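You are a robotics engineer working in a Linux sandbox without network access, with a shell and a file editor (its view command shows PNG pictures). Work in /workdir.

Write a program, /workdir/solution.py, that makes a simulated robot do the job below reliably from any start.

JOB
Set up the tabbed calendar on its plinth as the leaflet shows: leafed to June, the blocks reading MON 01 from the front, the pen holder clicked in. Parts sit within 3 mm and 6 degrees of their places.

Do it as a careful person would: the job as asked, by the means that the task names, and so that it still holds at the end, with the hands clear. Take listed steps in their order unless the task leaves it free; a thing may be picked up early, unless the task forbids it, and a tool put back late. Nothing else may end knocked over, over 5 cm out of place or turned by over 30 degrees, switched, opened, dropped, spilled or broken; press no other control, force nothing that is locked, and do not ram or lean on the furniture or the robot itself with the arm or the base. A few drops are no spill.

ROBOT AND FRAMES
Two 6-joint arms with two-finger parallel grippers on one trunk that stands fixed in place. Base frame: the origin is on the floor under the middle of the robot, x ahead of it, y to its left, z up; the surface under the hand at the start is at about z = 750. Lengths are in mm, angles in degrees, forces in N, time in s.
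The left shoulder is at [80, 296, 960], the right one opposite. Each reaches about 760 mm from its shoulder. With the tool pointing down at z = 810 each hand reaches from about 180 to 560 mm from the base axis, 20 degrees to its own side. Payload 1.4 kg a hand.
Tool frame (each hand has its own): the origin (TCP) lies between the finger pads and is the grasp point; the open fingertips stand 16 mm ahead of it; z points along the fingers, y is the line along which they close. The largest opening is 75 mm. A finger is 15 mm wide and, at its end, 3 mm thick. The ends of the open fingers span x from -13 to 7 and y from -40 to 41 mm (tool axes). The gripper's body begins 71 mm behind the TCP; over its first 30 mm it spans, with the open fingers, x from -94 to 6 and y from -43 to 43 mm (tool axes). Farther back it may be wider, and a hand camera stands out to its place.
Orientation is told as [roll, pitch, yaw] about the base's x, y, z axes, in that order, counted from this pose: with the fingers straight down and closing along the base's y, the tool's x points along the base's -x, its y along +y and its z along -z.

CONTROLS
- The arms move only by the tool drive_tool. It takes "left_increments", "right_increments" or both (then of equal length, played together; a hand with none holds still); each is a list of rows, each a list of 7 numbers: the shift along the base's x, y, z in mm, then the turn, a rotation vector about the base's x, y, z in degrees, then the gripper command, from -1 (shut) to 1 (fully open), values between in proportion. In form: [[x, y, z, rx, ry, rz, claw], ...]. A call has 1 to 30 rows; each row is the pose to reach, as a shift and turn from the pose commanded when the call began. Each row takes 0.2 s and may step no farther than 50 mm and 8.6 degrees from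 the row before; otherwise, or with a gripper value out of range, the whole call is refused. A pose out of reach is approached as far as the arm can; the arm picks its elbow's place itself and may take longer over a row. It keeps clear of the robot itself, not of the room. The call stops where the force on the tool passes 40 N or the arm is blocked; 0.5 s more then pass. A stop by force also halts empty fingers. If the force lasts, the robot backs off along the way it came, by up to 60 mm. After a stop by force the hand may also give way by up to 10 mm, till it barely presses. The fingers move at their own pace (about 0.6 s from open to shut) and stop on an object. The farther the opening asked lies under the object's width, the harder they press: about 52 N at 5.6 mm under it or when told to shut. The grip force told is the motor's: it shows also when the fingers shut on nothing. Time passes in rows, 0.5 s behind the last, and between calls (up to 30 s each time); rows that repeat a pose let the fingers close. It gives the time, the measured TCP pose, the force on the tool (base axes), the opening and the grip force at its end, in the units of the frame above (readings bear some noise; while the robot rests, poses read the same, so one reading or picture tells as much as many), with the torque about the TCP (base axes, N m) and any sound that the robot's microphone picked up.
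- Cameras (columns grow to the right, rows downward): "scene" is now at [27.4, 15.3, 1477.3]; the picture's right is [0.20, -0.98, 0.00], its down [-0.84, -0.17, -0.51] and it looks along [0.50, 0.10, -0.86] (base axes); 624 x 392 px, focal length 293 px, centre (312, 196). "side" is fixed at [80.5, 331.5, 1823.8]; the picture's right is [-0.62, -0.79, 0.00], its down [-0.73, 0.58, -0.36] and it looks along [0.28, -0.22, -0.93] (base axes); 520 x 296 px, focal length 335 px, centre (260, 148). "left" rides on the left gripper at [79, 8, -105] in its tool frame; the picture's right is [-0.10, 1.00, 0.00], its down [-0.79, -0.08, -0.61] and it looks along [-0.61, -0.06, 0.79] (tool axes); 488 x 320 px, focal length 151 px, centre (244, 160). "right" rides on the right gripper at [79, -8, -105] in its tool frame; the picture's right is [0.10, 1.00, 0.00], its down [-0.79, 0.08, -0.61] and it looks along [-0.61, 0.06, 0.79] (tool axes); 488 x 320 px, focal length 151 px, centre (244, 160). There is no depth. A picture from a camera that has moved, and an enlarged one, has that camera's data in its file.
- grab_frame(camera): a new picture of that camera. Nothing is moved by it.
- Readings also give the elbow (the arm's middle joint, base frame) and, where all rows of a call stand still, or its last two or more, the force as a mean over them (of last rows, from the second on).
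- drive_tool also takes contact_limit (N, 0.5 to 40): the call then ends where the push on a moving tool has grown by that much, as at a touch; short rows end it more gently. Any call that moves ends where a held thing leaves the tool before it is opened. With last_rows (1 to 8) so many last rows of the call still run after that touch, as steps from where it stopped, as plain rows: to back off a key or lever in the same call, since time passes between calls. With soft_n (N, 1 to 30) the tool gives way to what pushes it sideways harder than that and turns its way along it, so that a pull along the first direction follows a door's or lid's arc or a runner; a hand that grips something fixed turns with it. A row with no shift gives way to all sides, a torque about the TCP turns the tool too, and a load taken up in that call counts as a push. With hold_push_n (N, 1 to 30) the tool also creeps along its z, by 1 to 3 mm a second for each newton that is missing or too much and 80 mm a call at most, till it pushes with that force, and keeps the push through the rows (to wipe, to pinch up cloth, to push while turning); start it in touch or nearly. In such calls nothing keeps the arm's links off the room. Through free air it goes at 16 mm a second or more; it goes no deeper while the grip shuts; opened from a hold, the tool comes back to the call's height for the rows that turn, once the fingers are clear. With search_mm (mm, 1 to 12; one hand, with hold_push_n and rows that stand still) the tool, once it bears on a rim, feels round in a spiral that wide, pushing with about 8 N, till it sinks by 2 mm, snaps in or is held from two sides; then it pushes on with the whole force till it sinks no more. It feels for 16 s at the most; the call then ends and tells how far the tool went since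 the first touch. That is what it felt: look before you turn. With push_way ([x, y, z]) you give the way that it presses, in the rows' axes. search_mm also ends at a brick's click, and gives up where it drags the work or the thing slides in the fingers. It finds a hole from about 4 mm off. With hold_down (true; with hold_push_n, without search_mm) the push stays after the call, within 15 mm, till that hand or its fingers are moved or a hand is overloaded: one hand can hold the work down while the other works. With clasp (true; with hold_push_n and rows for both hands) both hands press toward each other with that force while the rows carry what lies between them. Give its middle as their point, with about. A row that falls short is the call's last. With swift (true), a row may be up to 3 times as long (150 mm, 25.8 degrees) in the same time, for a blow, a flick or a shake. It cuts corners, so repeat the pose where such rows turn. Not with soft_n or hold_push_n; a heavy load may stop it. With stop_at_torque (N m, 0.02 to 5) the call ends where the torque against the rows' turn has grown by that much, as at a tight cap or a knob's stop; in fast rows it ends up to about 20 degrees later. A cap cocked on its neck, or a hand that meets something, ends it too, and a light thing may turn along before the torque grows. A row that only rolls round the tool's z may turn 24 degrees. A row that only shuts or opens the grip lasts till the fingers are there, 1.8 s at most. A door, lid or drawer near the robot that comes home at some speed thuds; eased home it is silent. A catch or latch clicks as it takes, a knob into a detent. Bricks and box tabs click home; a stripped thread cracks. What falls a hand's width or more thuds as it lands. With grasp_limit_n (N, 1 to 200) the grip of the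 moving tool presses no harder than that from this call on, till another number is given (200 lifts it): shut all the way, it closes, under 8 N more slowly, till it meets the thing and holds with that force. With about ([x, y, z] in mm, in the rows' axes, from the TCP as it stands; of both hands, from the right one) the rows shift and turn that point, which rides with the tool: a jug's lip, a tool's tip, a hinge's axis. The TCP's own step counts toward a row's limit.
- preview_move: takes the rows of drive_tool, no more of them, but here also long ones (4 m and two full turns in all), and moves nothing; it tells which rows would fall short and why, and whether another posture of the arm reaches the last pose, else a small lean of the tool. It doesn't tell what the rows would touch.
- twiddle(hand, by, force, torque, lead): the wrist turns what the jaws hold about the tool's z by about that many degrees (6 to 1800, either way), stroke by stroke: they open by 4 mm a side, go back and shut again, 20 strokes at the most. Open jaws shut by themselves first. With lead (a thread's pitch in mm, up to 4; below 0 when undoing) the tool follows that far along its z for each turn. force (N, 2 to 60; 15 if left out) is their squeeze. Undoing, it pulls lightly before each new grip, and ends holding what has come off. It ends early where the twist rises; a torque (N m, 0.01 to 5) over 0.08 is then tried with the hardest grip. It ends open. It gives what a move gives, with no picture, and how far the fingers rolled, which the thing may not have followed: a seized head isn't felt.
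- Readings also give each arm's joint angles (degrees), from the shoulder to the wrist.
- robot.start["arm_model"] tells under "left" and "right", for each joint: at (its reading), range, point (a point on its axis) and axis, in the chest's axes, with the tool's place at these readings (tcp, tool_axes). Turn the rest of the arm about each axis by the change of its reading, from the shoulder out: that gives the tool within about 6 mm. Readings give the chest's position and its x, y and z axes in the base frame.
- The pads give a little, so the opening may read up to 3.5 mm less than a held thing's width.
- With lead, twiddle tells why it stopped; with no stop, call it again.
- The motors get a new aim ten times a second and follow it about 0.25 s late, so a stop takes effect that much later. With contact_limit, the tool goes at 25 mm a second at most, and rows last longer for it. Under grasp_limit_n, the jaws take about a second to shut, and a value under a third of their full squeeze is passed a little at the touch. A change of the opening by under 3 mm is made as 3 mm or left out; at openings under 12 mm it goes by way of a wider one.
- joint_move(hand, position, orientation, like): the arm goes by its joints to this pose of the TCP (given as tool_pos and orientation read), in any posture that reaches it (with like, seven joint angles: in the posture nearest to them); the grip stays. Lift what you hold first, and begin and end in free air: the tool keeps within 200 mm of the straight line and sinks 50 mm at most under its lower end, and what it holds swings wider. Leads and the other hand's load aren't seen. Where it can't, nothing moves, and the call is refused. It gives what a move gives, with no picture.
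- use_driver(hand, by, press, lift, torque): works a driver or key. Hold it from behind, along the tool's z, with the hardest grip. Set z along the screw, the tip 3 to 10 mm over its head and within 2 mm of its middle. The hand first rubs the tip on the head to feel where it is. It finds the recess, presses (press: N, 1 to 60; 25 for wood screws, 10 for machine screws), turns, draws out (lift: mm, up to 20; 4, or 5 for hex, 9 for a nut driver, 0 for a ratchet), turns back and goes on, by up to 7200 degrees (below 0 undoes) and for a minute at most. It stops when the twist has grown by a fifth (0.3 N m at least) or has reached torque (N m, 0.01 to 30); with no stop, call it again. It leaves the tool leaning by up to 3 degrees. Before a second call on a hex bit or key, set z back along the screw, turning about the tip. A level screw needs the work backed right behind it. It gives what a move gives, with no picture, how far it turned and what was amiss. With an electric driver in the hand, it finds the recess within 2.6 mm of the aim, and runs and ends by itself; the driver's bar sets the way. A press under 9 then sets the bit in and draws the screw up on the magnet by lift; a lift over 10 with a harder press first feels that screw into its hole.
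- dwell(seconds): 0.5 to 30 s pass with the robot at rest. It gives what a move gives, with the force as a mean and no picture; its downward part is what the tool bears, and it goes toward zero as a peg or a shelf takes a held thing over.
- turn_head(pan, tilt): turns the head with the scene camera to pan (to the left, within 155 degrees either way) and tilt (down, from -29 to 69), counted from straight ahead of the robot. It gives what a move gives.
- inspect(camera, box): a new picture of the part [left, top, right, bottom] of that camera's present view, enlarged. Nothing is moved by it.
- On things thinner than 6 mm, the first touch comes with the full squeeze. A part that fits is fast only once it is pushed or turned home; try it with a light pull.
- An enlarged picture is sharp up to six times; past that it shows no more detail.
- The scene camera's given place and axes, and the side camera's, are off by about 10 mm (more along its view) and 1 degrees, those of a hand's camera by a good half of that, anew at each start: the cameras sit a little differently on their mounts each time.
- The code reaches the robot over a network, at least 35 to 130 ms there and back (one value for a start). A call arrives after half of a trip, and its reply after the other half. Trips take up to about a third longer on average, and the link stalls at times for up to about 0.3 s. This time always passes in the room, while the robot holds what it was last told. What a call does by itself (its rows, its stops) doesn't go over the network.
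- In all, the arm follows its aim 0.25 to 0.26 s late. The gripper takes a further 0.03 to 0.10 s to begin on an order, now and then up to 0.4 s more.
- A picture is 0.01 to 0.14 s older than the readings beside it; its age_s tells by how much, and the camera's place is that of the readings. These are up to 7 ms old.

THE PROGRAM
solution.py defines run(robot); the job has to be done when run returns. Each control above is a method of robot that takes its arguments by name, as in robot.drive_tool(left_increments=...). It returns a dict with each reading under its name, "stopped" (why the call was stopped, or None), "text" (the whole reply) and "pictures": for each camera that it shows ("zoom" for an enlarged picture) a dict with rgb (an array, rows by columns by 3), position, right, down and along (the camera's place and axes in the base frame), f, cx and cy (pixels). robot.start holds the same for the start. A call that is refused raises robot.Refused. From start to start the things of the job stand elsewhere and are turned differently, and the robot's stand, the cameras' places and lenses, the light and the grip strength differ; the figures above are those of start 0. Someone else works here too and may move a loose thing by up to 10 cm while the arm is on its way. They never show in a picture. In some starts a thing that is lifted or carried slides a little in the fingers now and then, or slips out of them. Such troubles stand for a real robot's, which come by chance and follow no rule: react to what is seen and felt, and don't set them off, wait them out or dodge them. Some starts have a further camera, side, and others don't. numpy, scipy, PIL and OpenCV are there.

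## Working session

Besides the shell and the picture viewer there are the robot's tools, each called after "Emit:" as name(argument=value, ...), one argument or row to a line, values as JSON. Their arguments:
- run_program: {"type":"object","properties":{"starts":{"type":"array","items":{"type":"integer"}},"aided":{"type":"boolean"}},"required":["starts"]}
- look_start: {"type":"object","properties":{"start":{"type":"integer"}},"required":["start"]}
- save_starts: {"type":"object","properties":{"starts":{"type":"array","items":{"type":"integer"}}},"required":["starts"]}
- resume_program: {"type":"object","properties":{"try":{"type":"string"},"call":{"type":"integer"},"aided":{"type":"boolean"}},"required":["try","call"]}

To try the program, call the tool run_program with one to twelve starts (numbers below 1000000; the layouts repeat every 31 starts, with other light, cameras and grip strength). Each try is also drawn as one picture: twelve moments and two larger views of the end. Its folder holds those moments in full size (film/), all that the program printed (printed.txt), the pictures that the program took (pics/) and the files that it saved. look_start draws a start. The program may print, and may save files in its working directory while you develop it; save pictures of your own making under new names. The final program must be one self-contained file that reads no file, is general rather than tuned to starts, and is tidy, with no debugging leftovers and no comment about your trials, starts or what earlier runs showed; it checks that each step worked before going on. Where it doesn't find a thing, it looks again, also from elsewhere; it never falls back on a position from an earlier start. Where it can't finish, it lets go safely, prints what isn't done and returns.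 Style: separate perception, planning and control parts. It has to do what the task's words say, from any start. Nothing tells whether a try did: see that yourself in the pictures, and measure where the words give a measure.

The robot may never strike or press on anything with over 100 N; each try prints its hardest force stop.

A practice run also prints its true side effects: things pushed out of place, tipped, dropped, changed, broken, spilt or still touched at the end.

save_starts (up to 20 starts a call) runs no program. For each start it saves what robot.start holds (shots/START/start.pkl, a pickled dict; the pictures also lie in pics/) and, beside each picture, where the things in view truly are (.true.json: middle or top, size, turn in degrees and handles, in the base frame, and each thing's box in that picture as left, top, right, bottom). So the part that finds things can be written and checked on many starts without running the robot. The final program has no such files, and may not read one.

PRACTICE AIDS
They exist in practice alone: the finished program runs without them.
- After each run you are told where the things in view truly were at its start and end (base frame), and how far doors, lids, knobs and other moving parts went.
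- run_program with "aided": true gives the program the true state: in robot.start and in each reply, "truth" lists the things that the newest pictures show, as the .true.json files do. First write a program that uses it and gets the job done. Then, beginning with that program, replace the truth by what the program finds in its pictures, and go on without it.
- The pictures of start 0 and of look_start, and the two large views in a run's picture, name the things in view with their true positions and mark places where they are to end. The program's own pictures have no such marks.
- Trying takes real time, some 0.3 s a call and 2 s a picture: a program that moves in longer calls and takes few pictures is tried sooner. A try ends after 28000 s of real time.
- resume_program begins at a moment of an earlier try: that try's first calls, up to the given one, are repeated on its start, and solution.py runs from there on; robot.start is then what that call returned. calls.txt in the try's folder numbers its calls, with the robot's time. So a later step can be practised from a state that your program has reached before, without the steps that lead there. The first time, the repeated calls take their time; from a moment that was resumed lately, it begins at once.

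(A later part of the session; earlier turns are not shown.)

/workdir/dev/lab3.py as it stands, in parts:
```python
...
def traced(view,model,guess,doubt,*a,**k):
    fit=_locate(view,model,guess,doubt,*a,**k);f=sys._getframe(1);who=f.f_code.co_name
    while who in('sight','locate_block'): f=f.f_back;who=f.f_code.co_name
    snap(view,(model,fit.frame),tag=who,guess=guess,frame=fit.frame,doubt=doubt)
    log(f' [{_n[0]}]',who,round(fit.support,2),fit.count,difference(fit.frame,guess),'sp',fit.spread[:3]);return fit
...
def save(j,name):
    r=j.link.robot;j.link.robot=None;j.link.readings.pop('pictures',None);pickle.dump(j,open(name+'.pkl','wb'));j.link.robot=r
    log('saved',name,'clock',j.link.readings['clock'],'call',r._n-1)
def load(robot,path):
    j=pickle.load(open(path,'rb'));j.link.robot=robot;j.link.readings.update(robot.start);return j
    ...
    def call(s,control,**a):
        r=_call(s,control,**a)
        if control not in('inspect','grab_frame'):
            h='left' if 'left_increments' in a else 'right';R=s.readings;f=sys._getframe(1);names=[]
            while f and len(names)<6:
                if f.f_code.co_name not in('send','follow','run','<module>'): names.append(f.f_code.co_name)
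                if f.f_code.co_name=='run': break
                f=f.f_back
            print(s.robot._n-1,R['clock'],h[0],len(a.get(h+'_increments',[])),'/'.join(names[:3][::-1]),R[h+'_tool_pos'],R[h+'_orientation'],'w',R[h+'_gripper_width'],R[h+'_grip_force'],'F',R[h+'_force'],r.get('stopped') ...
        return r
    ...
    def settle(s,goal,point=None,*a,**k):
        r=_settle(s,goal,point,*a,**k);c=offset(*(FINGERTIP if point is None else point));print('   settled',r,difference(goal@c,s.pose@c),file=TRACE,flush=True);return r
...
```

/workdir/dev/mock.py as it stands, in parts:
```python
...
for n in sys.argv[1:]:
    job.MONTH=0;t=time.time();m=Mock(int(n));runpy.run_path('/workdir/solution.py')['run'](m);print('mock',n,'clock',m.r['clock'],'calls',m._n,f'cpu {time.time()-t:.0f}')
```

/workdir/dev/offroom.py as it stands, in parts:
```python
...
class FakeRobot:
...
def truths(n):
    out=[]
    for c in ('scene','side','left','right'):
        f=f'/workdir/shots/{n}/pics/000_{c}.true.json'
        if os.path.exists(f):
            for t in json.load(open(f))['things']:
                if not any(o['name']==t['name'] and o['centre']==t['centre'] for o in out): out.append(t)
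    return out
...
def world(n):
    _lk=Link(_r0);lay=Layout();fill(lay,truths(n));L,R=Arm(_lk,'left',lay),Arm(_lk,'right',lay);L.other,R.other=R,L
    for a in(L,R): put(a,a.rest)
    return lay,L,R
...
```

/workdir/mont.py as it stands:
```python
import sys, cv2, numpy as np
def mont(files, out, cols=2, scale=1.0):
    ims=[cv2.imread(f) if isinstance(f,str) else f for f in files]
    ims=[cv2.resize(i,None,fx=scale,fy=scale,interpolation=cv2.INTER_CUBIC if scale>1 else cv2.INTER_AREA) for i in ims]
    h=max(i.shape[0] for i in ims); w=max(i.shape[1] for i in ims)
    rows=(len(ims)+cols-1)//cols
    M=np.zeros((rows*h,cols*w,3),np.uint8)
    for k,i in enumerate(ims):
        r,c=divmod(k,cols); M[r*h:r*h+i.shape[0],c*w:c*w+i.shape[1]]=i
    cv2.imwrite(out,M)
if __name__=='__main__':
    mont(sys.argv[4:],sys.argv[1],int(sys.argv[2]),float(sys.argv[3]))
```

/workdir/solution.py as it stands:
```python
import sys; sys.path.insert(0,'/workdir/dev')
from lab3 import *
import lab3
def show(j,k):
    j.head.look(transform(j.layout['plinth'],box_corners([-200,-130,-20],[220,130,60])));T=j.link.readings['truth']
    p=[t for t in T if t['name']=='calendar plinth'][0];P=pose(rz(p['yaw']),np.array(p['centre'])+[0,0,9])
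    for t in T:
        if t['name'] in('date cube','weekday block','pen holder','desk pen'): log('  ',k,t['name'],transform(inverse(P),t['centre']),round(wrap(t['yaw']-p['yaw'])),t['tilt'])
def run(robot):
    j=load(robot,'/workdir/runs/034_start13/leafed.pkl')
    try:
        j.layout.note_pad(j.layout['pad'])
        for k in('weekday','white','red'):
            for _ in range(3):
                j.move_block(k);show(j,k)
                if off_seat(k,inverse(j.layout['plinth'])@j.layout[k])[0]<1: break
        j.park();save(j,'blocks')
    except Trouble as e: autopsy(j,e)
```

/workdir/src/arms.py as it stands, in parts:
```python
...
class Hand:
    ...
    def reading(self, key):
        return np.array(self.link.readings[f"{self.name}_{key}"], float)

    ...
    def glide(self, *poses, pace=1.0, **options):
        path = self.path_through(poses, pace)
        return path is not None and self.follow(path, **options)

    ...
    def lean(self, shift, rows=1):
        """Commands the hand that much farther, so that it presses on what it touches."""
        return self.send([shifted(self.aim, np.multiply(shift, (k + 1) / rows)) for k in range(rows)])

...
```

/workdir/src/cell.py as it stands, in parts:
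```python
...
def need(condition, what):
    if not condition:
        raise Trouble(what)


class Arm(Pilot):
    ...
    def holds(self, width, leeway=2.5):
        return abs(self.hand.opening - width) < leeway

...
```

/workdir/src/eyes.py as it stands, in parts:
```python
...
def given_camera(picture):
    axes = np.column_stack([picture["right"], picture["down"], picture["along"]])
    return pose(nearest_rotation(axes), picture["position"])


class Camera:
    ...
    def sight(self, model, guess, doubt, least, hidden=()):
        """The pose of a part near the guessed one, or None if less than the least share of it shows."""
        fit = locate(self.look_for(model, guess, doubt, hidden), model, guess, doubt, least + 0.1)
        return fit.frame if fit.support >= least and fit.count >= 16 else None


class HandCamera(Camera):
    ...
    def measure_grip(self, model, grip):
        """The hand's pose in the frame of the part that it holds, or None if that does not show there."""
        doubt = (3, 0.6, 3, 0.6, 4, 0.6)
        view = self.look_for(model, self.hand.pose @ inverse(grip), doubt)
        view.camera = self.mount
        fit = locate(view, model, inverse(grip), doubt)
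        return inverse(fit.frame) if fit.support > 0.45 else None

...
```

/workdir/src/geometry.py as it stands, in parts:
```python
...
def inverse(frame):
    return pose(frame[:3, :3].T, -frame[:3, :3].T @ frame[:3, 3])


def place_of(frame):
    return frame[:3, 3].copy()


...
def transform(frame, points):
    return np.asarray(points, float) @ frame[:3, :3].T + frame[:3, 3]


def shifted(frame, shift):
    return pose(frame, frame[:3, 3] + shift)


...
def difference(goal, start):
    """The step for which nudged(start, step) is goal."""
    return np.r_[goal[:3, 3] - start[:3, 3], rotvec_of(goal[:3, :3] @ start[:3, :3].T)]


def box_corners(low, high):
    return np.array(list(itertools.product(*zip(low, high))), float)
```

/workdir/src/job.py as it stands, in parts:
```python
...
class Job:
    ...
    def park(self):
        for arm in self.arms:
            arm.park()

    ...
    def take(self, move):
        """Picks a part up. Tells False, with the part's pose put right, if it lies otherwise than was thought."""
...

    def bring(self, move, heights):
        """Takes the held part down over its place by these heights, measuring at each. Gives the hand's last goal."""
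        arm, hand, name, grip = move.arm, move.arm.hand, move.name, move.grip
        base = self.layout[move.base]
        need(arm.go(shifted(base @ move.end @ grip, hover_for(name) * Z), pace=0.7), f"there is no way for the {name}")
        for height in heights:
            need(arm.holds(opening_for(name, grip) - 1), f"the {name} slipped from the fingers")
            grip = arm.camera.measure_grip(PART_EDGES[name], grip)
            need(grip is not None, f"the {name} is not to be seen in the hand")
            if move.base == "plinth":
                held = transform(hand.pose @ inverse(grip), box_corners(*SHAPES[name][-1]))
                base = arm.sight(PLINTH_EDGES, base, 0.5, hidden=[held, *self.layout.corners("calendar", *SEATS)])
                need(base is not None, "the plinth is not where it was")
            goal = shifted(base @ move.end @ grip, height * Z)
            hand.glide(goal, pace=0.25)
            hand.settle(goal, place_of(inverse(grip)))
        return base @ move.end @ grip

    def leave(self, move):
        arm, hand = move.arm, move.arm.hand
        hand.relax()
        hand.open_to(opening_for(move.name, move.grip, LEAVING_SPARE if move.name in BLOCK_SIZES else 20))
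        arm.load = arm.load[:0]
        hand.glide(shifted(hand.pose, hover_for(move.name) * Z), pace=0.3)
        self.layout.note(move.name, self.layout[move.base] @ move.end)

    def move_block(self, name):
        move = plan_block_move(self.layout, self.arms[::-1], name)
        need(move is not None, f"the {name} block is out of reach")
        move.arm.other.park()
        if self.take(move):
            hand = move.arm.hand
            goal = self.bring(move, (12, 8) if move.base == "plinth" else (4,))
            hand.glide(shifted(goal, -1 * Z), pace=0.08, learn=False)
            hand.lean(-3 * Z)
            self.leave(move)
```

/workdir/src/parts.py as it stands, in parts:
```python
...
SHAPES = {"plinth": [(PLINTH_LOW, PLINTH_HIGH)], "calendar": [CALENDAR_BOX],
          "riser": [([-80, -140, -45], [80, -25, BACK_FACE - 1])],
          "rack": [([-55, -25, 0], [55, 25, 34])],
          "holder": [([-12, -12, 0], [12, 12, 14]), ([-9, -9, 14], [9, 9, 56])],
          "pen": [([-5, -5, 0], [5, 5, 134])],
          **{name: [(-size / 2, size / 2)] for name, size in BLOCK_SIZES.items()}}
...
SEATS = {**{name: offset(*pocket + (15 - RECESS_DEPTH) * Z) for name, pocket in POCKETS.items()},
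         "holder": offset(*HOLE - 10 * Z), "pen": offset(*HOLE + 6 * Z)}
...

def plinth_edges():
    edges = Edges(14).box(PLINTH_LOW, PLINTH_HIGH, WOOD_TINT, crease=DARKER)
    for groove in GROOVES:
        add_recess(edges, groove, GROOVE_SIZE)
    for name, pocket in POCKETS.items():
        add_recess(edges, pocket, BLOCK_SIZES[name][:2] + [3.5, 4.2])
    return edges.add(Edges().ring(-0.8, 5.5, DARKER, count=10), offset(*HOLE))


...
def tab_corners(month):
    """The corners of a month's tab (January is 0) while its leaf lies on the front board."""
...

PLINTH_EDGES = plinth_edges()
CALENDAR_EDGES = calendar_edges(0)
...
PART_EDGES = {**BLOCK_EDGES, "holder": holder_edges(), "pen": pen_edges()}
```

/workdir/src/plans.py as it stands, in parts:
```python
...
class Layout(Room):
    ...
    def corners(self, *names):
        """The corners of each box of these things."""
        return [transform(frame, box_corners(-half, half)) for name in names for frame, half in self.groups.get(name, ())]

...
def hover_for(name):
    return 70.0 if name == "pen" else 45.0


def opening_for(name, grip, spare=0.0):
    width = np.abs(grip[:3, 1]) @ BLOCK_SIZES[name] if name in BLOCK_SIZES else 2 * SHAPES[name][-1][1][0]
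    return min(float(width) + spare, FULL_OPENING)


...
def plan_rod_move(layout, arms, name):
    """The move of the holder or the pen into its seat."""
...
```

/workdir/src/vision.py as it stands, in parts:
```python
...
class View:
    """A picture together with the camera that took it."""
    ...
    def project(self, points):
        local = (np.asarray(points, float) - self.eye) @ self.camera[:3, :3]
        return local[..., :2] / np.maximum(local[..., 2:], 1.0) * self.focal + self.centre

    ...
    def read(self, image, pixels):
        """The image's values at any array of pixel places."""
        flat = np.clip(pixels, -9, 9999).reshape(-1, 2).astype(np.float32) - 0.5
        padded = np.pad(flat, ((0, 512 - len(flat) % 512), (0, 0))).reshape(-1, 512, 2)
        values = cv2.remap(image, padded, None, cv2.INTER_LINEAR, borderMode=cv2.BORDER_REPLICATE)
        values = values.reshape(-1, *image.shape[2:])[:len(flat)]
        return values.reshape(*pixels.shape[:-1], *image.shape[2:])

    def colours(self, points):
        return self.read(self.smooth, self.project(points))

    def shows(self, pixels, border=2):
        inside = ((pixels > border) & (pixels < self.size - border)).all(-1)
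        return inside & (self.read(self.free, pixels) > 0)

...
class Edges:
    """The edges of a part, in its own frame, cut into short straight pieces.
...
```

View /tmp/a.png

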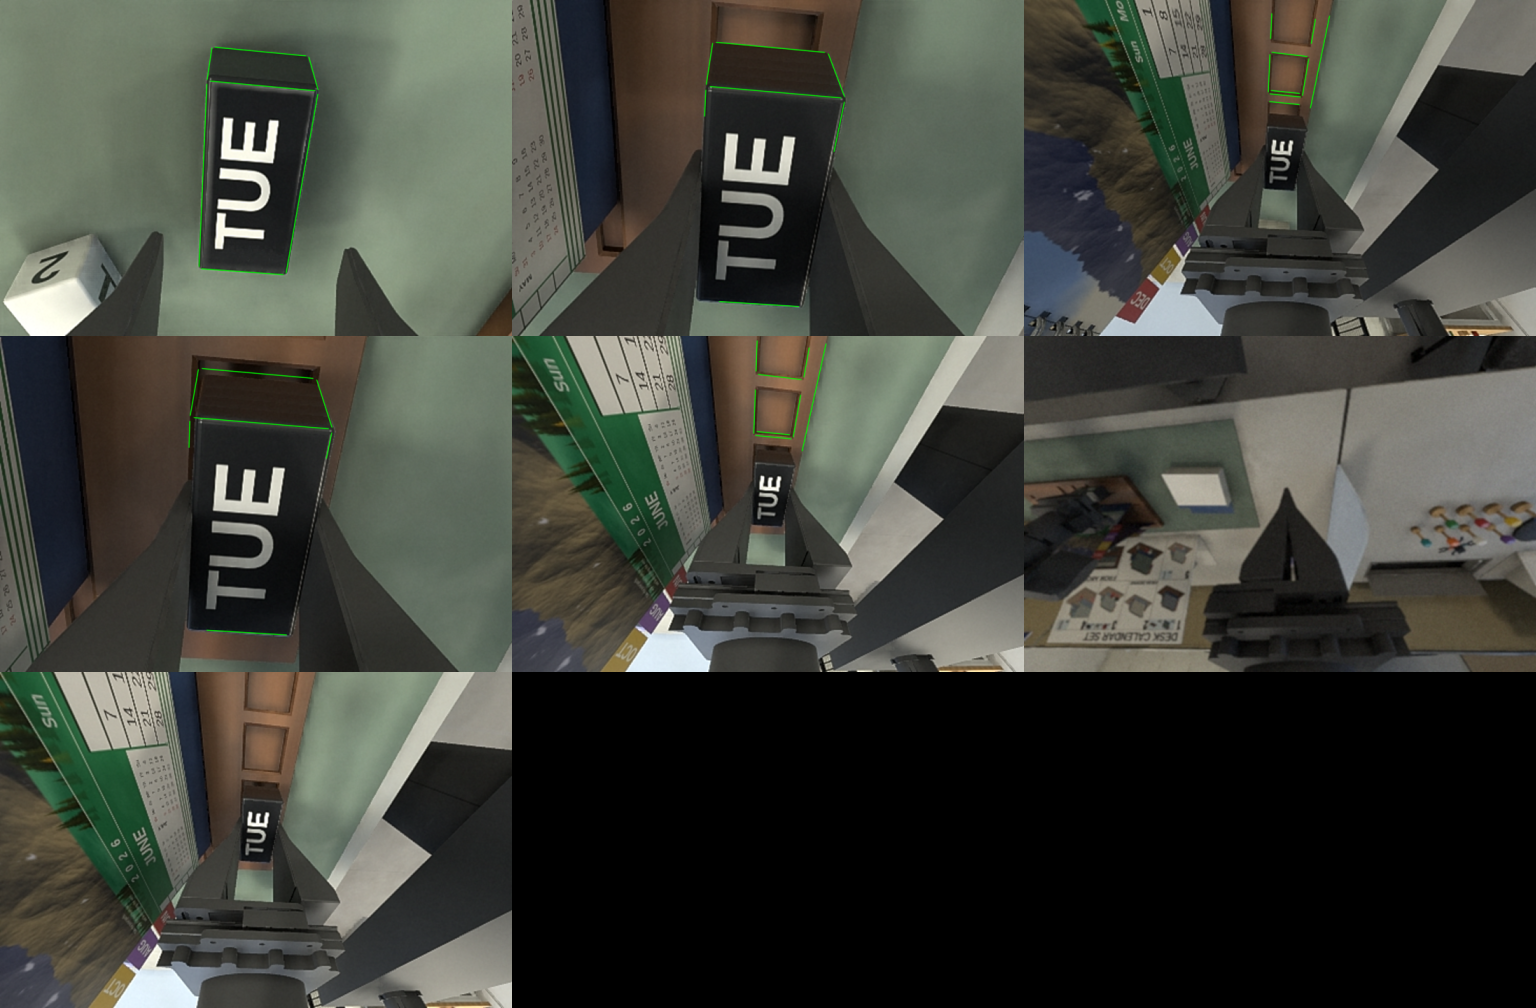

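```bash
cd /workdir; python3 - <<'E'
p='src/parts.py';s=open(p).read()
s=s.replace('''def plinth_edges():
    edges = Edges(14)''','''def plinth_edges(piece):
    edges = Edges(piece)''').replace("PLINTH_EDGES = plinth_edges()","PLINTH_EDGES, FINE_PLINTH_EDGES = plinth_edges(14), plinth_edges(7)")
open(p,'w').write(s)
p='src/job.py';s=open(p).read()
a=s.index("    def bring(self");b=s.index("    def leave(self")
s=s[:a]+'''    def sight_plinth(self, move, grip, guess, doubt):
        """The plinth's pose as seen past the part in the hand."""
        arm = move.arm
        held = transform(arm.hand.pose @ inverse(grip), box_corners(*SHAPES[move.name][-1]))
        return arm.camera.sight(FINE_PLINTH_EDGES, guess, doubt, 0.5, [held, *self.layout.corners("calendar", *SEATS)])

    def bring(self, move, height):
        """Brings the held part to rest this high over its place. Gives the hand's pose for that place."""
        arm, hand, name = move.arm, move.arm.hand, move.name
        base, above = self.layout[move.base], hover_for(name) * Z
        need(arm.go(shifted(base @ move.end @ move.grip, above), pace=0.7), f"there is no way for the {name}")
        hand.settle(shifted(base @ move.end @ move.grip, above), within=np.full(6, 2.0), tries=2)
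        need(arm.holds(opening_for(name, move.grip) - 1), f"the {name} slipped from the fingers")
        grip = arm.camera.measure_grip(PART_EDGES[name], move.grip)
        need(grip is not None, f"the {name} is not to be seen in the hand")
        foot = place_of(inverse(grip))
        if move.base == "plinth":
            base = self.sight_plinth(move, grip, base, (4, 4, 1.5, 0.7, 0.7, 1.2))
            need(base is not None, "the plinth is not where it was")
            hand.glide(shifted(base @ move.end @ grip, (height + 4) * Z), pace=0.25)
            hand.settle(shifted(base @ move.end @ grip, (height + 4) * Z), foot, tries=4)
            nearer = self.sight_plinth(move, grip, base, (1, 1, 0.5, 0.3, 0.3, 0.4))
            base = base if nearer is None else nearer
        hand.glide(shifted(base @ move.end @ grip, height * Z), pace=0.25)
        hand.settle(shifted(base @ move.end @ grip, height * Z), foot)
        return base @ move.end @ grip

'''+s[b:]
s=s.replace('goal = self.bring(move, (12, 8) if move.base == "plinth" else (4,))','goal = self.bring(move, 7)')
s+='''
    def move_rod(self, name):
        move = plan_rod_move(self.layout, self.arms[::-1], name)
        need(move is not None, f"the {name} is out of reach")
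        move.arm.other.park()
        if self.take(move):
            hand = move.arm.hand
            goal = self.bring(move, 12 if name == "holder" else 44)
            hand.glide(goal, pace=0.06, learn=False)
            for _ in range(8 if name == "holder" else 2):
                hand.lean(-3 * Z)
                print(name, difference(hand.pose, goal), hand.reading("force"), self.link.readings["text"][-200:].split("elbow")[-1])
            self.leave(move)
'''
open(p,'w').write(s)
E
python3 - <<'E'
p='/workdir/solution.py';s=open(p).read()
s=s.replace("        j.park();save(j,'blocks')","        j.park();save(j,'blocks')\n        for k in('holder','pen'):\n            j.move_rod(k);j.park();show(j,k);save(j,k)")
open(p,'w').write(s)
p='/workdir/src/job.py';s=open(p).read()
s=s.replace('''                print(name, difference(hand.pose, goal), hand.reading("force"), self.link.readings["text"][-200:].split("elbow")[-1])
''','')
open(p,'w').write(s)
p='/workdir/dev/lab3.py';s=open(p).read()
s=s.replace("while who in('sight','locate_block')","while who in('sight','locate_block','sight_plinth')")
s=s.replace("*[f'{k}:{r[k]}' for k in r if any(w in k for w in('sound','search','heard','felt'))]","*[f'{k}:{r[k]}' for k in r if k not in s.robot.start and k not in('stopped','text','pictures','truth')]")
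open(p,'w').write(s)
E
```

```text
(no output)
```

Emit:
resume_program(
  try="034_start13",
  call=158,
  aided=true,
)

```text
start 13: the program ran to its end; ended at 418 s after 150 calls; force stops 0; side effects: none; picture: runs/037_start13/film.png
truly, at the start (base frame, mm): calendar plinth middle [416.0, -88.0, 764.0], turned -90.0 degrees; date cube middle [418.0, -419.0, 770.0], turned 125.0 degrees; tabbed calendar middle [383.0, 250.0, 794.0], turned -90.0 degrees; weekday block middle [350.0, -368.0, 770.0], turned -169.0 degrees; date cube middle [479.0, -478.0, 770.0], turned 166.0 degrees; desk pen middle [487.0, -380.0, 827.0], turned -90.0 degrees; pen holder middle [488.0, -322.0, 807.0], turned -90.0 degrees; desk pad middle [388.0, -50.0, 752.0], turned -90.0 degrees; back board middle [372.0, 250.0, 792.0], turned to -0.0 degrees (shut 0.0, open 28.0); tabbed january leaf middle [392.0, 248.0, 798.0], turned to -0.0 degrees (shut 0.0, open 329.0); tabbed march leaf middle [393.0, 248.0, 798.0], turned to -0.0 degrees (shut 0.0, open 329.0); tabbed may leaf middle [393.0, 248.0, 797.0], turned to -0.0 degrees (shut 0.0, open 329.0); tabbed july leaf middle [393.0, 248.0, 797.0], turned to -0.0 degrees (shut 0.0, open 329.0); tabbed september leaf middle [394.0, 248.0, 796.0], turned to -0.0 degrees (shut 0.0, open 329.0); tabbed november leaf middle [394.0, 248.0, 796.0], turned to -0.0 degrees (shut 0.0, open 329.0); tabbed february leaf middle [392.0, 252.0, 798.0], turned to -0.0 degrees (shut 0.0, open 329.0)
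truly, at the end (base frame, mm): calendar plinth middle [416.0, -88.0, 764.0], turned -90.0 degrees; date cube middle [354.0, -66.0, 782.0], turned -90.0 degrees; tabbed calendar middle [427.0, -69.0, 855.0], turned -90.0 degrees; weekday block middle [354.0, -10.0, 785.0], turned -89.0 degrees; date cube middle [354.0, -106.0, 782.0], turned -89.0 degrees; desk pen middle [363.0, -225.0, 846.0], turned 60.0 degrees; pen holder middle [363.0, -222.0, 791.0], turned 148.0 degrees; memo block middle [399.0, 254.0, 773.0], turned -95.0 degrees; pen middle [390.0, -710.0, 755.0], turned -10.0 degrees; drilled block middle [484.0, -350.0, 772.0], turned -89.0 degrees; pen middle [350.0, -755.0, 755.0], turned 5.0 degrees; highlighter middle [370.0, -805.0, 759.0], turned -4.0 degrees
truly, parts that move: back board turns from 0 (shut) to 28 (open) degrees: -0 at the start, -0 to 28 on the way, 28 at the end; tabbed january leaf turns from 0 (shut) to 329 (open) degrees: -0 at the start, -0 to 329.2 on the way, 329.2 at the end; tabbed march leaf turns from 0 (shut) to 329 (open) degrees: -0 at the start, -0 to 329.2 on the way, 329.2 at the end; tabbed may leaf turns from 0 (shut) to 329 (open) degrees: -0 at the start, -0 to 329.2 on the way, 329.2 at the end; tabbed july leaf turns from 0 (shut) to 329 (open) degrees: -0 at the start, -0 to -0 on the way, -0 at the end; tabbed september leaf turns from 0 (shut) to 329 (open) degrees: -0 at the start, -0 to -0 on the way, -0 at the end; tabbed november leaf turns from 0 (shut) to 329 (open) degrees: -0 at the start, -0 to -0 on the way, -0 at the end; tabbed february leaf turns from 0 (shut) to 329 (open) degrees: -0 at the start, -0 to 329.2 on the way, 329.2 at the end
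```

```bash
cd /workdir; cat runs/037_start13/log.txt; grep -n -E "move_block|move_rod|leave" runs/037_start13/trace.txt | cut -c1-200; ./dbg 037_start13 5 0.42
```

```text
 [1] sight_part 1.0 45 [-1.7 -0.8 -1.  -0.7  2.6  0. ] sp [0.1 0.1 0.3]
 [2] measure_grip 0.82 23 [-1.1 -0.5  2.8  0.3 -5.4 -0.3] sp [0.1 0.2 0.3]
 [3] bring 1.0 49 [-0.7  2.7  2.6  0.4  0.8  0.1] sp [0.1 0.4 0.9]
 [4] bring 0.88 37 [ 0.8 -1.7  0.2 -0.   0.1  0.1] sp [0.1 0.3 0.4]
   weekday date cube [331.   2.  -3.] -145 0
   weekday weekday block [-78. -62.  12.] 1 6
   weekday date cube [390.  63.  -3.] -104 0
   weekday desk pen [292.  71.  54.] 0 2
   weekday pen holder [234.  72.  34.] 0 0
 [5] sight_part 1.0 35 [-3.7 -4.4  0.7 -2.3 -0.6  0.5] sp [0.2 0.2 0.3]
 [6] measure_grip 0.94 15 [-0.2 -0.3  0.6 -0.   3.3 -0.2] sp [0.2 0.2 0.4]
 [7] bring 0.91 51 [-1.1  2.2  1.6  0.2  0.6  0.1] sp [0.2 0.4 0.9]
 [8] bring 0.9 45 [ 1.3 -0.6  0.1  0.   0.1  0. ] sp [0.1 0.3 0.4]
   white date cube [-22. -62.   9.] 0 0
   white weekday block [-78. -62.  12.] 1 6
   white date cube [390.  63.  -3.] -104 0
   white desk pen [292.  71.  54.] 0 2
   white pen holder [234.  72.  34.] 0 0
 [9] sight_part 1.0 35 [-2.7 -4.4  1.2 -1.  -0.7  0.6] sp [0.2 0.1 0.4]
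 [10] measure_grip 0.94 17 [-0.5 -0.1  0.7 -0.1  0.3 -0. ] sp [0.2 0.1 0.4]
 [11] bring 1.0 33 [-1.9  2.8  1.2 -0.   0.5  0.4] sp [0.2 0.5 1. ]
 [12] bring 0.93 22 [ 0.9 -1.5 -0.4 -0.  -0.1 -0.2] sp [0.3 0.5 0.5]
   red date cube [-22. -62.   9.] 0 0
   red weekday block [-78. -62.  12.] 1 6
   red date cube [ 18. -62.   9.] 1 0
   red desk pen [292.  71.  54.] 0 2
   red pen holder [234.  72.  34.] 0 0
saved blocks clock 340.8 call 88
 [13] sight_part 0.92 45 [-1.2  0.6 -0.4  0.2  0.6  0.5] sp [0.1 0.2 0.3]
 [14] sight_part 0.71 34 [ 0.4  0.9 -0.  -0.1 -0.6 -0. ] sp [0.1 0.2 0.4]
 [15] measure_grip 0.95 20 [-0.6 -0.1 -0.   0.2  0.2 -0. ] sp [0.2 0.2 0.5]
 [16] bring 0.98 46 [-3.3 -1.8 -1.1  0.2  0.2  0.3] sp [0.2 0.2 1. ]
 [17] bring 0.94 34 [ 0.8 -1.4 -0.  -0.   0.  -0.2] sp [0.2 0.2 0.4]
   holder date cube [-22. -62.   9.] 0 0
   holder weekday block [-78. -62.  12.] 1 6
   holder date cube [ 18. -62.   9.] 1 0
   holder desk pen [292.  70.  54.] 3 2
   holder pen holder [134. -53.  18.] -122 1
saved holder clock 379.4 call 121
 [18] sight_part 1.0 38 [-5.1 -4.1 -1.7 -0.7  0.6  3. ] sp [0.1 0.3 0.5]
 [19] sight_part 0.82 33 [ 1.3  1.2 -0.1  2.  -0.7  0. ] sp [0.2 0.2 0.5]
 [20] measure_grip 0.85 22 [-1.9  0.  -0.8  0.1  1.6 -0. ] sp [1.8 0.2 2. ]
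 [21] bring 0.99 88 [-3.3  2.4  1.6  1.1 -0.1  0.1] sp [0.1 0.1 0.7]
 [22] bring 0.98 85 [ 0.8 -1.8 -0.   0.3  0.  -0.4] sp [0.1 0.1 0.4]
   pen date cube [-22. -62.   9.] 0 0
   pen weekday block [-78. -62.  12.] 1 6
   pen date cube [ 18. -62.   9.] 1 0
   pen desk pen [137. -53.  73.] 150 4
   pen pen holder [134. -53.  18.] -122 1
saved pen clock 417.7 call 150
21:20 261.2 r 3 move_block/glide/send2 [349.7, 0.4, 808.5] [-1.0, 2.5, 88.7] w 29.0 51.3 F [1.0, 2.9, 4.8]  right joints allow a turn about the tool's z of:[160.0, -80.0]
22:21 261.9 r 1 move_block/lean/send2 [349.6, 0.2, 808.1] [-1.4, 2.7, 88.8] w 29.0 51.1 F [1.5, 4.5, 7.6]  right joints allow a turn about the tool's z of:[160.0, -80.0]
23:22 262.7 r 1 leave/relax/send2 [349.8, -0.7, 809.4] [-1.5, 2.8, 88.8] w 29.0 50.5 F [1.8, 3.6, 0.6]  right joints allow a turn about the tool's z of:[160.0, -80.0]
24:23 264.0 r 1 leave/open_to/send2 [349.6, -0.3, 809.2] [-1.5, 2.8, 88.8] w 36.1 0.0 F [2.1, 2.7, 0.2]  left_mean force:[-0.2, -0.76, -1.66] right_mean force:[1.31, 1.57, 0.26] right joints allow a t
25:24 265.4 r 4 leave/glide/send2 [349.6, -2.6, 850.5] [-1.4, 3.0, 88.8] w 36.1 0.0 F [-0.8, 0.1, -2.3]  right joints allow a turn about the tool's z of:[160.0, -80.0]
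50:49 296.4 r 3 move_block/glide/send2 [350.6, -62.9, 801.4] [-1.7, -20.7, 89.6] w 29.0 50.8 F [-1.6, 0.2, 2.0]  right joints allow a turn about the tool's z of:[180.0, -60.0]
51:50 297.1 r 1 move_block/lean/send2 [350.8, -63.0, 801.2] [-1.7, -20.7, 89.6] w 29.0 52.0 F [-2.6, -1.2, 4.4]  right joints allow a turn about the tool's z of:[180.0, -60.0]
52:51 297.9 r 1 leave/relax/send2 [351.0, -63.1, 801.8] [-1.7, -20.7, 89.6] w 29.0 51.9 F [0.5, -0.5, 2.1]  right joints allow a turn about the tool's z of:[180.0, -60.0]
53:52 299.2 r 1 leave/open_to/send2 [351.1, -63.2, 801.8] [-1.7, -20.7, 89.6] w 36.1 0.1 F [0.3, 0.4, 0.3]  left_mean force:[-0.26, -0.7, -1.68] right_mean force:[0.65, 0.73, 0.64] right joints allow 
54:53 300.6 r 4 leave/glide/send2 [351.2, -64.0, 844.4] [-1.5, -20.5, 89.5] w 36.1 0.1 F [-0.7, -0.3, -2.1]  right joints allow a turn about the tool's z of:[180.0, -60.0]
83:82 332.6 r 3 move_block/glide/send2 [353.2, -102.6, 805.4] [-2.6, -17.4, 90.1] w 29.2 52.5 F [-2.1, -1.3, 3.6]  right joints allow a turn about the tool's z of:[180.0, -60.0]
84:83 333.3 r 1 move_block/lean/send2 [353.2, -103.0, 804.9] [-2.6, -17.4, 90.0] w 29.2 52.4 F [-1.2, -0.7, 5.3]  right joints allow a turn about the tool's z of:[180.0, -60.0]
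85:84 334.1 r 1 leave/relax/send2 [353.4, -103.0, 805.8] [-2.6, -17.5, 90.0] w 29.2 52.0 F [-0.5, 0.4, 1.9]  right joints allow a turn about the tool's z of:[180.0, -60.0]
86:85 335.1 r 1 leave/open_to/send2 [353.5, -103.1, 805.7] [-2.6, -17.5, 90.0] w 36.1 0.1 F [0.8, 0.5, 0.7]  left_mean force:[-0.26, -0.46, -1.81] right_mean force:[0.41, 0.67, 0.74] right joints allo
87:86 336.5 r 4 leave/glide/send2 [352.2, -104.4, 850.9] [-2.3, -17.3, 90.0] w 36.1 0.1 F [-0.6, -0.3, -2.8]  right joints allow a turn about the tool's z of:[180.0, -60.0]
108:108 367.3 r 5 move_rod/glide/send2 [363.5, -218.8, 814.2] [3.3, -0.3, -75.5] w 17.7 52.5 F [0.1, -0.5, 7.5]  right joints allow a turn about the tool's z of:[30.0, -210.0]
109:109 368.1 r 1 move_rod/lean/send2 [363.8, -219.3, 813.4] [3.4, -0.3, -75.6] w 17.7 52.0 F [-0.5, -0.8, 8.4]  right joints allow a turn about the tool's z of:[30.0, -210.0]
110:110 368.8 r 1 move_rod/lean/send2 [363.7, -219.2, 813.1] [3.4, -0.2, -75.5] w 17.7 52.3 F [-2.3, -2.2, 10.5]  right joints allow a turn about the tool's z of:[30.0, -210.0]
111:111 369.6 r 1 move_rod/lean/send2 [363.1, -219.3, 809.9] [3.5, -0.3, -75.5] w 17.7 52.4 F [-0.7, -0.5, 10.5]  right joints allow a turn about the tool's z of:[30.0, -210.0]
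112:112 370.4 r 1 move_rod/lean/send2 [363.4, -219.3, 805.8] [3.3, -0.2, -75.5] w 17.7 51.7 F [0.1, 0.1, 9.7]  right joints allow a turn about the tool's z of:[30.0, -210.0] heard:snap
113:113 371.2 r 1 move_rod/lean/send2 [363.4, -218.6, 805.3] [3.3, -0.2, -75.4] w 17.7 51.5 F [-2.7, -1.3, 13.1]  right joints allow a turn about the tool's z of:[30.0, -210.0]
114:114 371.9 r 1 move_rod/lean/send2 [363.3, -218.5, 805.0] [3.4, -0.1, -75.3] w 17.5 51.8 F [-1.3, -2.1, 16.6]  right joints allow a turn about the tool's z of:[30.0, -210.0]
115:115 372.7 r 1 move_rod/lean/send2 [363.3, -218.8, 804.7] [3.4, 0.1, -75.1] w 17.5 52.2 F [-2.0, -1.2, 17.1]  right joints allow a turn about the tool's z of:[30.0, -210.0]
116:116 373.5 r 1 move_rod/lean/send2 [363.3, -218.7, 804.5] [3.5, 0.3, -75.0] w 17.5 51.6 F [-2.5, -1.5, 19.9]  right joints allow a turn about the tool's z of:[30.0, -210.0]
117:117 374.2 r 1 leave/relax/send2 [363.4, -219.5, 806.4] [3.5, 0.5, -75.0] w 17.5 52.3 F [-1.6, 0.2, 2.9]  right joints allow a turn about the tool's z of:[30.0, -210.0]
118:118 375.2 r 1 leave/open_to/send2 [363.5, -219.6, 804.4] [3.3, 0.5, -75.0] w 38.4 0.0 F [-1.4, 0.4, 1.0]  left_mean force:[-0.35, -0.92, -1.46] right_mean force:[-1.86, 0.26, 1.29] right joints al
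119:119 376.6 r 4 leave/glide/send2 [363.5, -219.8, 848.8] [3.3, 0.5, -75.1] w 38.4 0.1 F [-0.6, -0.1, -1.7]  right joints allow a turn about the tool's z of:[30.0, -210.0]
142:143 409.2 r 17 move_rod/glide/send2 [362.2, -228.0, 872.9] [-2.8, -18.9, 90.0] w 9.0 51.6 F [2.4, 1.1, 1.8]  right joints allow a turn about the tool's z of:[210.0, -40.0]
143:144 410.0 r 1 move_rod/lean/send2 [362.3, -228.0, 872.4] [-2.8, -18.9, 89.9] w 9.0 52.5 F [1.3, -0.4, 5.2]  right joints allow a turn about the tool's z of:[210.0, -40.0]
144:145 410.7 r 1 move_rod/lean/send2 [362.1, -228.1, 872.5] [-2.8, -18.9, 89.9] w 9.0 52.2 F [1.9, 0.0, 7.8]  right joints allow a turn about the tool's z of:[210.0, -40.0]
145:146 411.5 r 1 leave/relax/send2 [362.2, -228.1, 873.0] [-2.8, -18.9, 89.9] w 9.0 52.5 F [0.2, 0.7, 0.9]  right joints allow a turn about the tool's z of:[210.0, -40.0]
146:147 412.5 r 1 leave/open_to/send2 [362.1, -228.1, 873.0] [-2.8, -18.9, 89.9] w 29.9 0.1 F [0.2, 0.2, -0.1]  left_mean force:[-0.05, -0.61, -1.58] right_mean force:[0.41, 0.71, 0.4] right joints al
147:148 414.3 r 6 leave/glide/send2 [360.8, -228.4, 944.1] [-2.9, -18.9, 90.0] w 29.9 0.0 F [-1.2, -0.4, -2.2]  right joints allow a turn about the tool's z of:[210.0, -40.0]
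dbg_001_sight_part.png dbg_002_measure_grip.png dbg_003_bring.png dbg_004_bring.png dbg_005_sight_part.png dbg_006_measure_grip.png dbg_007_bring.png dbg_008_bring.png dbg_009_sight_part.png dbg_010_measure_grip.png dbg_011_bring.png dbg_012_bring.png dbg_013_sight_part.png dbg_014_sight_part.png dbg_015_measure_grip.png dbg_016_bring.png dbg_017_bring.png dbg_018_sight_part.png dbg_019_sight_part.png dbg_020_measure_grip.png dbg_021_bring.png dbg_022_bring.png
```

View /tmp/a.png

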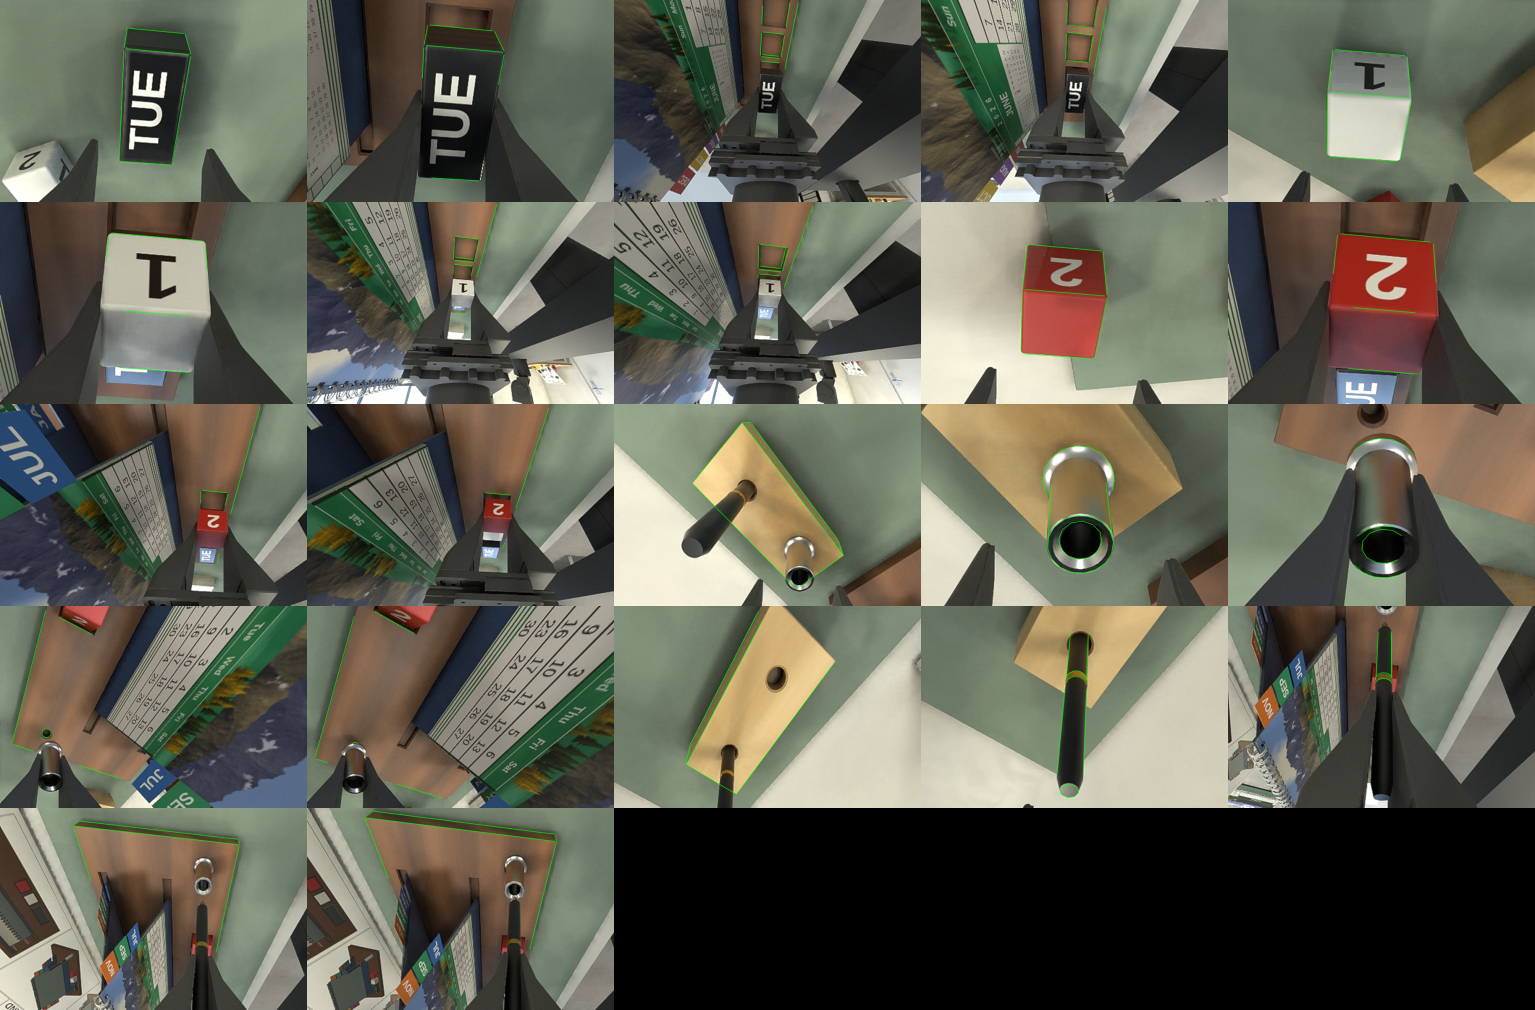

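```bash
cd /workdir; cat > /tmp/col.py <<'E'
from offroom import *
np.set_printoptions(precision=2)
acc={}
for n in range(20):
    lay,L,R=world(n);p=FakeRobot(n).start['pictures']['scene'];v=View(p,given_camera(p))
    ts=json.load(open(f'shots/{n}/pics/000_scene.true.json'))['things']
    # fix the camera from the boxes of small things
    d=[(np.array(t['box']).reshape(2,2).mean(0)-v.project(np.array(t['centre'],float))) for t in ts if t['name'] in('date cube','weekday block','pen holder')]
    v.centre=v.centre+np.mean(d,0)
    g=np.stack(np.meshgrid(np.arange(200,750,6.),np.arange(-600,700,6.),[755.]),-1).reshape(-1,3);c=v.colours(g)[v.shows(v.project(g))]
    lum=c.sum(1);lo,hi=np.percentile(lum,[75,95]);white=np.median(c[(lum>lo)&(lum<hi)],0)
    def col(k,F,pts):
        P=transform(F,pts);x=np.log(np.median(v.colours(P),0)/white);acc.setdefault(k,[]).append([x[0]-x[1],x[2]-x[1],x.mean()])
    col('pad',lay['pad'],[[x,y,0] for x in(-300,-100,100,230,400) for y in(-140,-100)])
    col('desk',lay['pad'],[[x,y,0] for x in(300,350,400) for y in(220,250)])
    col('plinth',lay['plinth'],[[x,y,0] for x in(40,90,130) for y in(-25,20,50)])
    col('rack',lay['rack'],[[x,y,34] for x in(-45,-3,3,46) for y in(-14,-8)])
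    if 'weekday' in lay.poses: col('weekday',lay['weekday'],[[x,y,15] for x in(-25,25) for y in(-10,10)])
    for k in('white','red'):
        if k in lay.poses: col(k,lay[k],[[x,y,15] for x in(-5,5) for y in(-5,5)])
    col('board',lay['calendar'],[[x,-158,0] for x in(-90,-60,-30,0)])
    for m in(1,3,5): col(f'tab{m}',lay['calendar'],[tab_corners(m).mean(0),tab_corners(m+6).mean(0)])
    print(n,white.round(),end='; ')
print()
for k,a in acc.items(): a=np.array(a);print(k,'med',np.median(a,0),'lo',np.percentile(a,10,0),'hi',np.percentile(a,90,0))
print(np.array(acc['white']).T)
print([t for t in truths(0) if t['name'] in('desk pad','memo block','drilled block')])
for m in range(6): x=np.log(TAB_COLOURS[m]/200);print(m,np.array([x[0]-x[1],x[2]-x[1],x.mean()]))
E
./py /tmp/col.py
```

```text
0 [176. 171. 161.]; 1 [165. 156. 136.]; 2 [163. 154. 130.]; 3 [166. 154. 133.]; 4 [168. 162. 143.]; 5 [155. 146. 124.]; 6 [143. 138. 126.]; 7 [154. 151. 131.]; 8 [180. 175. 156.]; 9 [118. 117. 105.]; 10 [169. 157. 137.]; 11 [164. 147. 125.]; Traceback (most recent call last):
  File "/tmp/col.py", line 8, in <module>
    d=[(np.array(t['box']).reshape(2,2).mean(0)-v.project(np.array(t['centre'],float))) for t in ts if t['name'] in('date cube','weekday block','pen holder')]
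                 ~^^^^^^^
KeyError: 'box'
```

```bash
cd /workdir; sed -i "s/for t in ts if t\['name'\] in('date cube'/for t in ts if 'box' in t and t['name'] in('date cube'/" /tmp/col.py; ./py /tmp/col.py
```

```text
0 [176. 171. 161.]; 1 [165. 156. 136.]; 2 [163. 154. 130.]; 3 [166. 154. 133.]; 4 [168. 162. 143.]; 5 [155. 146. 124.]; 6 [143. 138. 126.]; 7 [154. 151. 131.]; 8 [180. 175. 156.]; 9 [118. 117. 105.]; 10 [169. 157. 137.]; 11 [164. 147. 125.]; 12 [164. 165. 158.]; 13 [152. 144. 126.]; 14 [139. 131. 121.]; 15 [146. 143. 128.]; 16 [141. 135. 122.]; 17 [143. 139. 120.]; 18 [165. 156. 134.]; 19 [157. 153. 137.]; 
pad med [-0.13 -0.05 -0.53] lo [-0.15 -0.06 -0.58] hi [-0.12 -0.03 -0.48]
desk med [ 0.01 -0.02 -0.02] lo [ 0.   -0.04 -0.09] hi [ 0.02 -0.01  0.02]
plinth med [ 0.23 -0.15 -0.66] lo [ 0.21 -0.17 -0.75] hi [ 0.24 -0.12 -0.58]
rack med [ 0.18 -0.32 -0.37] lo [ 0.17 -0.33 -0.45] hi [ 0.19 -0.29 -0.32]
weekday med [-0.07  0.01 -1.24] lo [-0.09 -0.03 -1.36] hi [-0.03  0.05 -1.06]
white med [-0.03  0.04  0.2 ] lo [-0.04  0.03  0.05] hi [-0.01  0.06  0.27]
red med [ 0.86 -0.02 -0.66] lo [ 0.71 -0.05 -0.71] hi [ 0.93  0.   -0.54]
board med [-0.33  0.43 -0.79] lo [-0.36  0.41 -0.83] hi [-0.31  0.46 -0.67]
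tab1 med [ 0.13  0.3  -0.25] lo [-0.    0.02 -0.37] hi [ 0.21  0.41 -0.08]
tab3 med [ 0.08 -0.16 -0.19] lo [-0.01 -0.48 -0.33] hi [ 0.13  0.12 -0.09]
tab5 med [ 0.21  0.03 -0.31] lo [-0.02 -0.1  -0.45] hi [ 0.53  0.1  -0.03]
[[-0.02 -0.02 -0.04 -0.01 -0.01 -0.03 -0.01 -0.03 -0.02 -0.03 -0.03 -0.04 -0.01 -0.02 -0.05 -0.03 -0.04 -0.02 -0.03 -0.02]
 [ 0.03  0.04  0.06  0.03  0.04  0.05  0.03  0.05  0.03  0.06  0.03  0.06  0.01  0.03  0.07  0.04  0.06  0.05  0.05  0.04]
 [ 0.19  0.18  0.21  0.22  0.2  -0.82  0.21  0.17  0.2   0.28  0.19  0.2  -0.    0.2   0.21  0.26  0.36  0.2   0.19  0.06]]
[{'name': 'desk pad', 'centre': [441.0, 153.0, 752.0], 'size': [860.0, 320.0, 5.0], 'yaw': -90.0, 'tilt': 0, 'foot_top_z': [750.0, 755.0], 'box': [135, 131, 451, 274]}]
0 [-0.71  0.58 -0.76]
1 [ 0.55  0.86 -0.61]
2 [-1.   -0.43 -0.82]
3 [ 0.2  -1.39 -0.57]
4 [ 0.72 -0.7  -0.64]
5 [ 1.31  0.14 -0.94]
```

```bash
cd /workdir; grep -E "^month|T tabbed" runs/035_start0/log.txt | head -14; grep -E "^month|T tabbed" runs/035_start15/log.txt | head -14;  grep -E "^month|T tabbed" runs/034_start13/log.txt | head -14; cat > /tmp/st.py <<'E'
from offroom import *
np.set_printoptions(precision=2)
print(STANDING);print(transform(STANDING,CALENDAR_FEET));print(transform(STANDING,[[0,-81.5,-1],[EAR_END,EAR_TOP,-2],[EAR_END,FOOT,-2],[0,PAGE_FOOT,5],[0,0,0]]))
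E
./py /tmp/st.py; python3 mont.py /tmp/a.png 2 1.0 runs/035_start0/dbg_033_watch_calendar.png runs/035_start0/dbg_050_inspect_calendar.png
```

```text
month 0 waist 1.1 True [-0.5 -0.4  0.8] [-0.9 -0.   0. ]
   T tabbed calendar [481.0, 134.0, 855.0] -90.0 76 
month 1 waist 2.5 True [-2.2 -0.1  0.5] [-1.1  0.  -0.8]
   T tabbed calendar [482.0, 135.0, 855.0] -91.0 76 
month 2 waist 1.9 True [-1.8 -0.4  0. ] [-0.7  0.2 -0. ]
   T tabbed calendar [481.0, 135.0, 855.0] -90.0 76 
month 3 waist 3.7 True [-3.6  0.   0.1] [-1.1  0.1 -0.6]
   T tabbed calendar [481.0, 137.0, 855.0] -91.0 76 
month 4 waist 2.8 True [-2.4 -1.1  0.5] [-0.5  0.   0.2]
   T tabbed calendar [480.0, 136.0, 855.0] -90.0 76 
month 5 waist 3.5 True [-3.4 -0.9  0. ] [-0.4  0.1  0.1]
   T tabbed calendar [480.0, 137.0, 855.0] -90.0 76 
month 5 waist 8.0 False [-1.7  5.6  5.2] [4.  0.5 0.3]
   T tabbed calendar [488.0, 134.0, 861.0] -89.0 81 
month 0 waist 1.4 True [0.2 0.9 0.9] [-0.7 -0.  -0.1]
   T tabbed calendar [473.0, -18.0, 855.0] -90.0 76 
month 1 waist 1.8 True [-1.1  0.3  0.9] [-0.9 -0.  -0.9]
   T tabbed calendar [472.0, -17.0, 855.0] -91.0 76 
month 2 waist 1.4 True [-0.2 -0.7  0.8] [-0.9 -0.2 -0. ]
   T tabbed calendar [471.0, -18.0, 855.0] -90.0 76 
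month 3 waist 2.2 True [-1.7 -0.8  0.8] [-0.9  0.1 -0.3]
   T tabbed calendar [471.0, -17.0, 855.0] -90.0 76 
month 4 waist 1.9 True [-1.1 -1.2  0.7] [-0.5 -0.   0. ]
   T tabbed calendar [470.0, -17.0, 855.0] -90.0 76 
month 5 waist 2.8 True [-2.5 -1.   0.7] [-0.7  0.2 -0.1]
   T tabbed calendar [471.0, -16.0, 855.0] -90.0 76 
month 5 waist 7.0 False [-2.2  2.3  6.2] [ 1.7 -0.1  0.1]
   T tabbed calendar [474.0, -16.0, 861.0] -90.0 79 
month 0 seat 1.1 [ 0.4  2.6  0.6 -0.6  0.1 -0.1]
   T tabbed calendar [430.0, -70.0, 855.0] -90.0 76 
month 1 seat 1.5 [-0.8  1.5  0.7 -0.6  0.1 -0.7]
   T tabbed calendar [429.0, -69.0, 855.0] -91.0 76 
month 2 seat 1.5 [ 0.2  0.7  0.6 -0.7  0.1 -0. ]
   T tabbed calendar [428.0, -70.0, 855.0] -90.0 76 
month 3 seat 2.2 [-0.1  0.7  0.5 -1.   0.1 -0.1]
   T tabbed calendar [428.0, -70.0, 855.0] -90.0 76 
month 4 seat 2.5 [ 0.5  0.9  0.  -1.1 -0.1  0.3]
   T tabbed calendar [428.0, -71.0, 855.0] -90.0 76 
month 5 seat 2.7 [-0.1 -0.3  0.5 -0.8  0.3 -0.1]
   T tabbed calendar [427.0, -69.0, 855.0] -90.0 76 
[[  1.     0.     0.   -17.6 ]
 [  0.     0.24  -0.97  29.82]
 [  0.     0.97   0.24 162.13]
 [  0.     0.     0.     1.  ]]
[[-87.6   -8.3   -5.  ]
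 [ 52.4   -8.3   -5.  ]
 [-17.6   74.2   -4.62]]
[[-17.6   11.28  82.76]
 [110.9   -2.83  21.36]
 [110.9   -9.27  -4.76]
 [-17.6   -8.19  28.86]
 [-17.6   29.82 162.13]]
```

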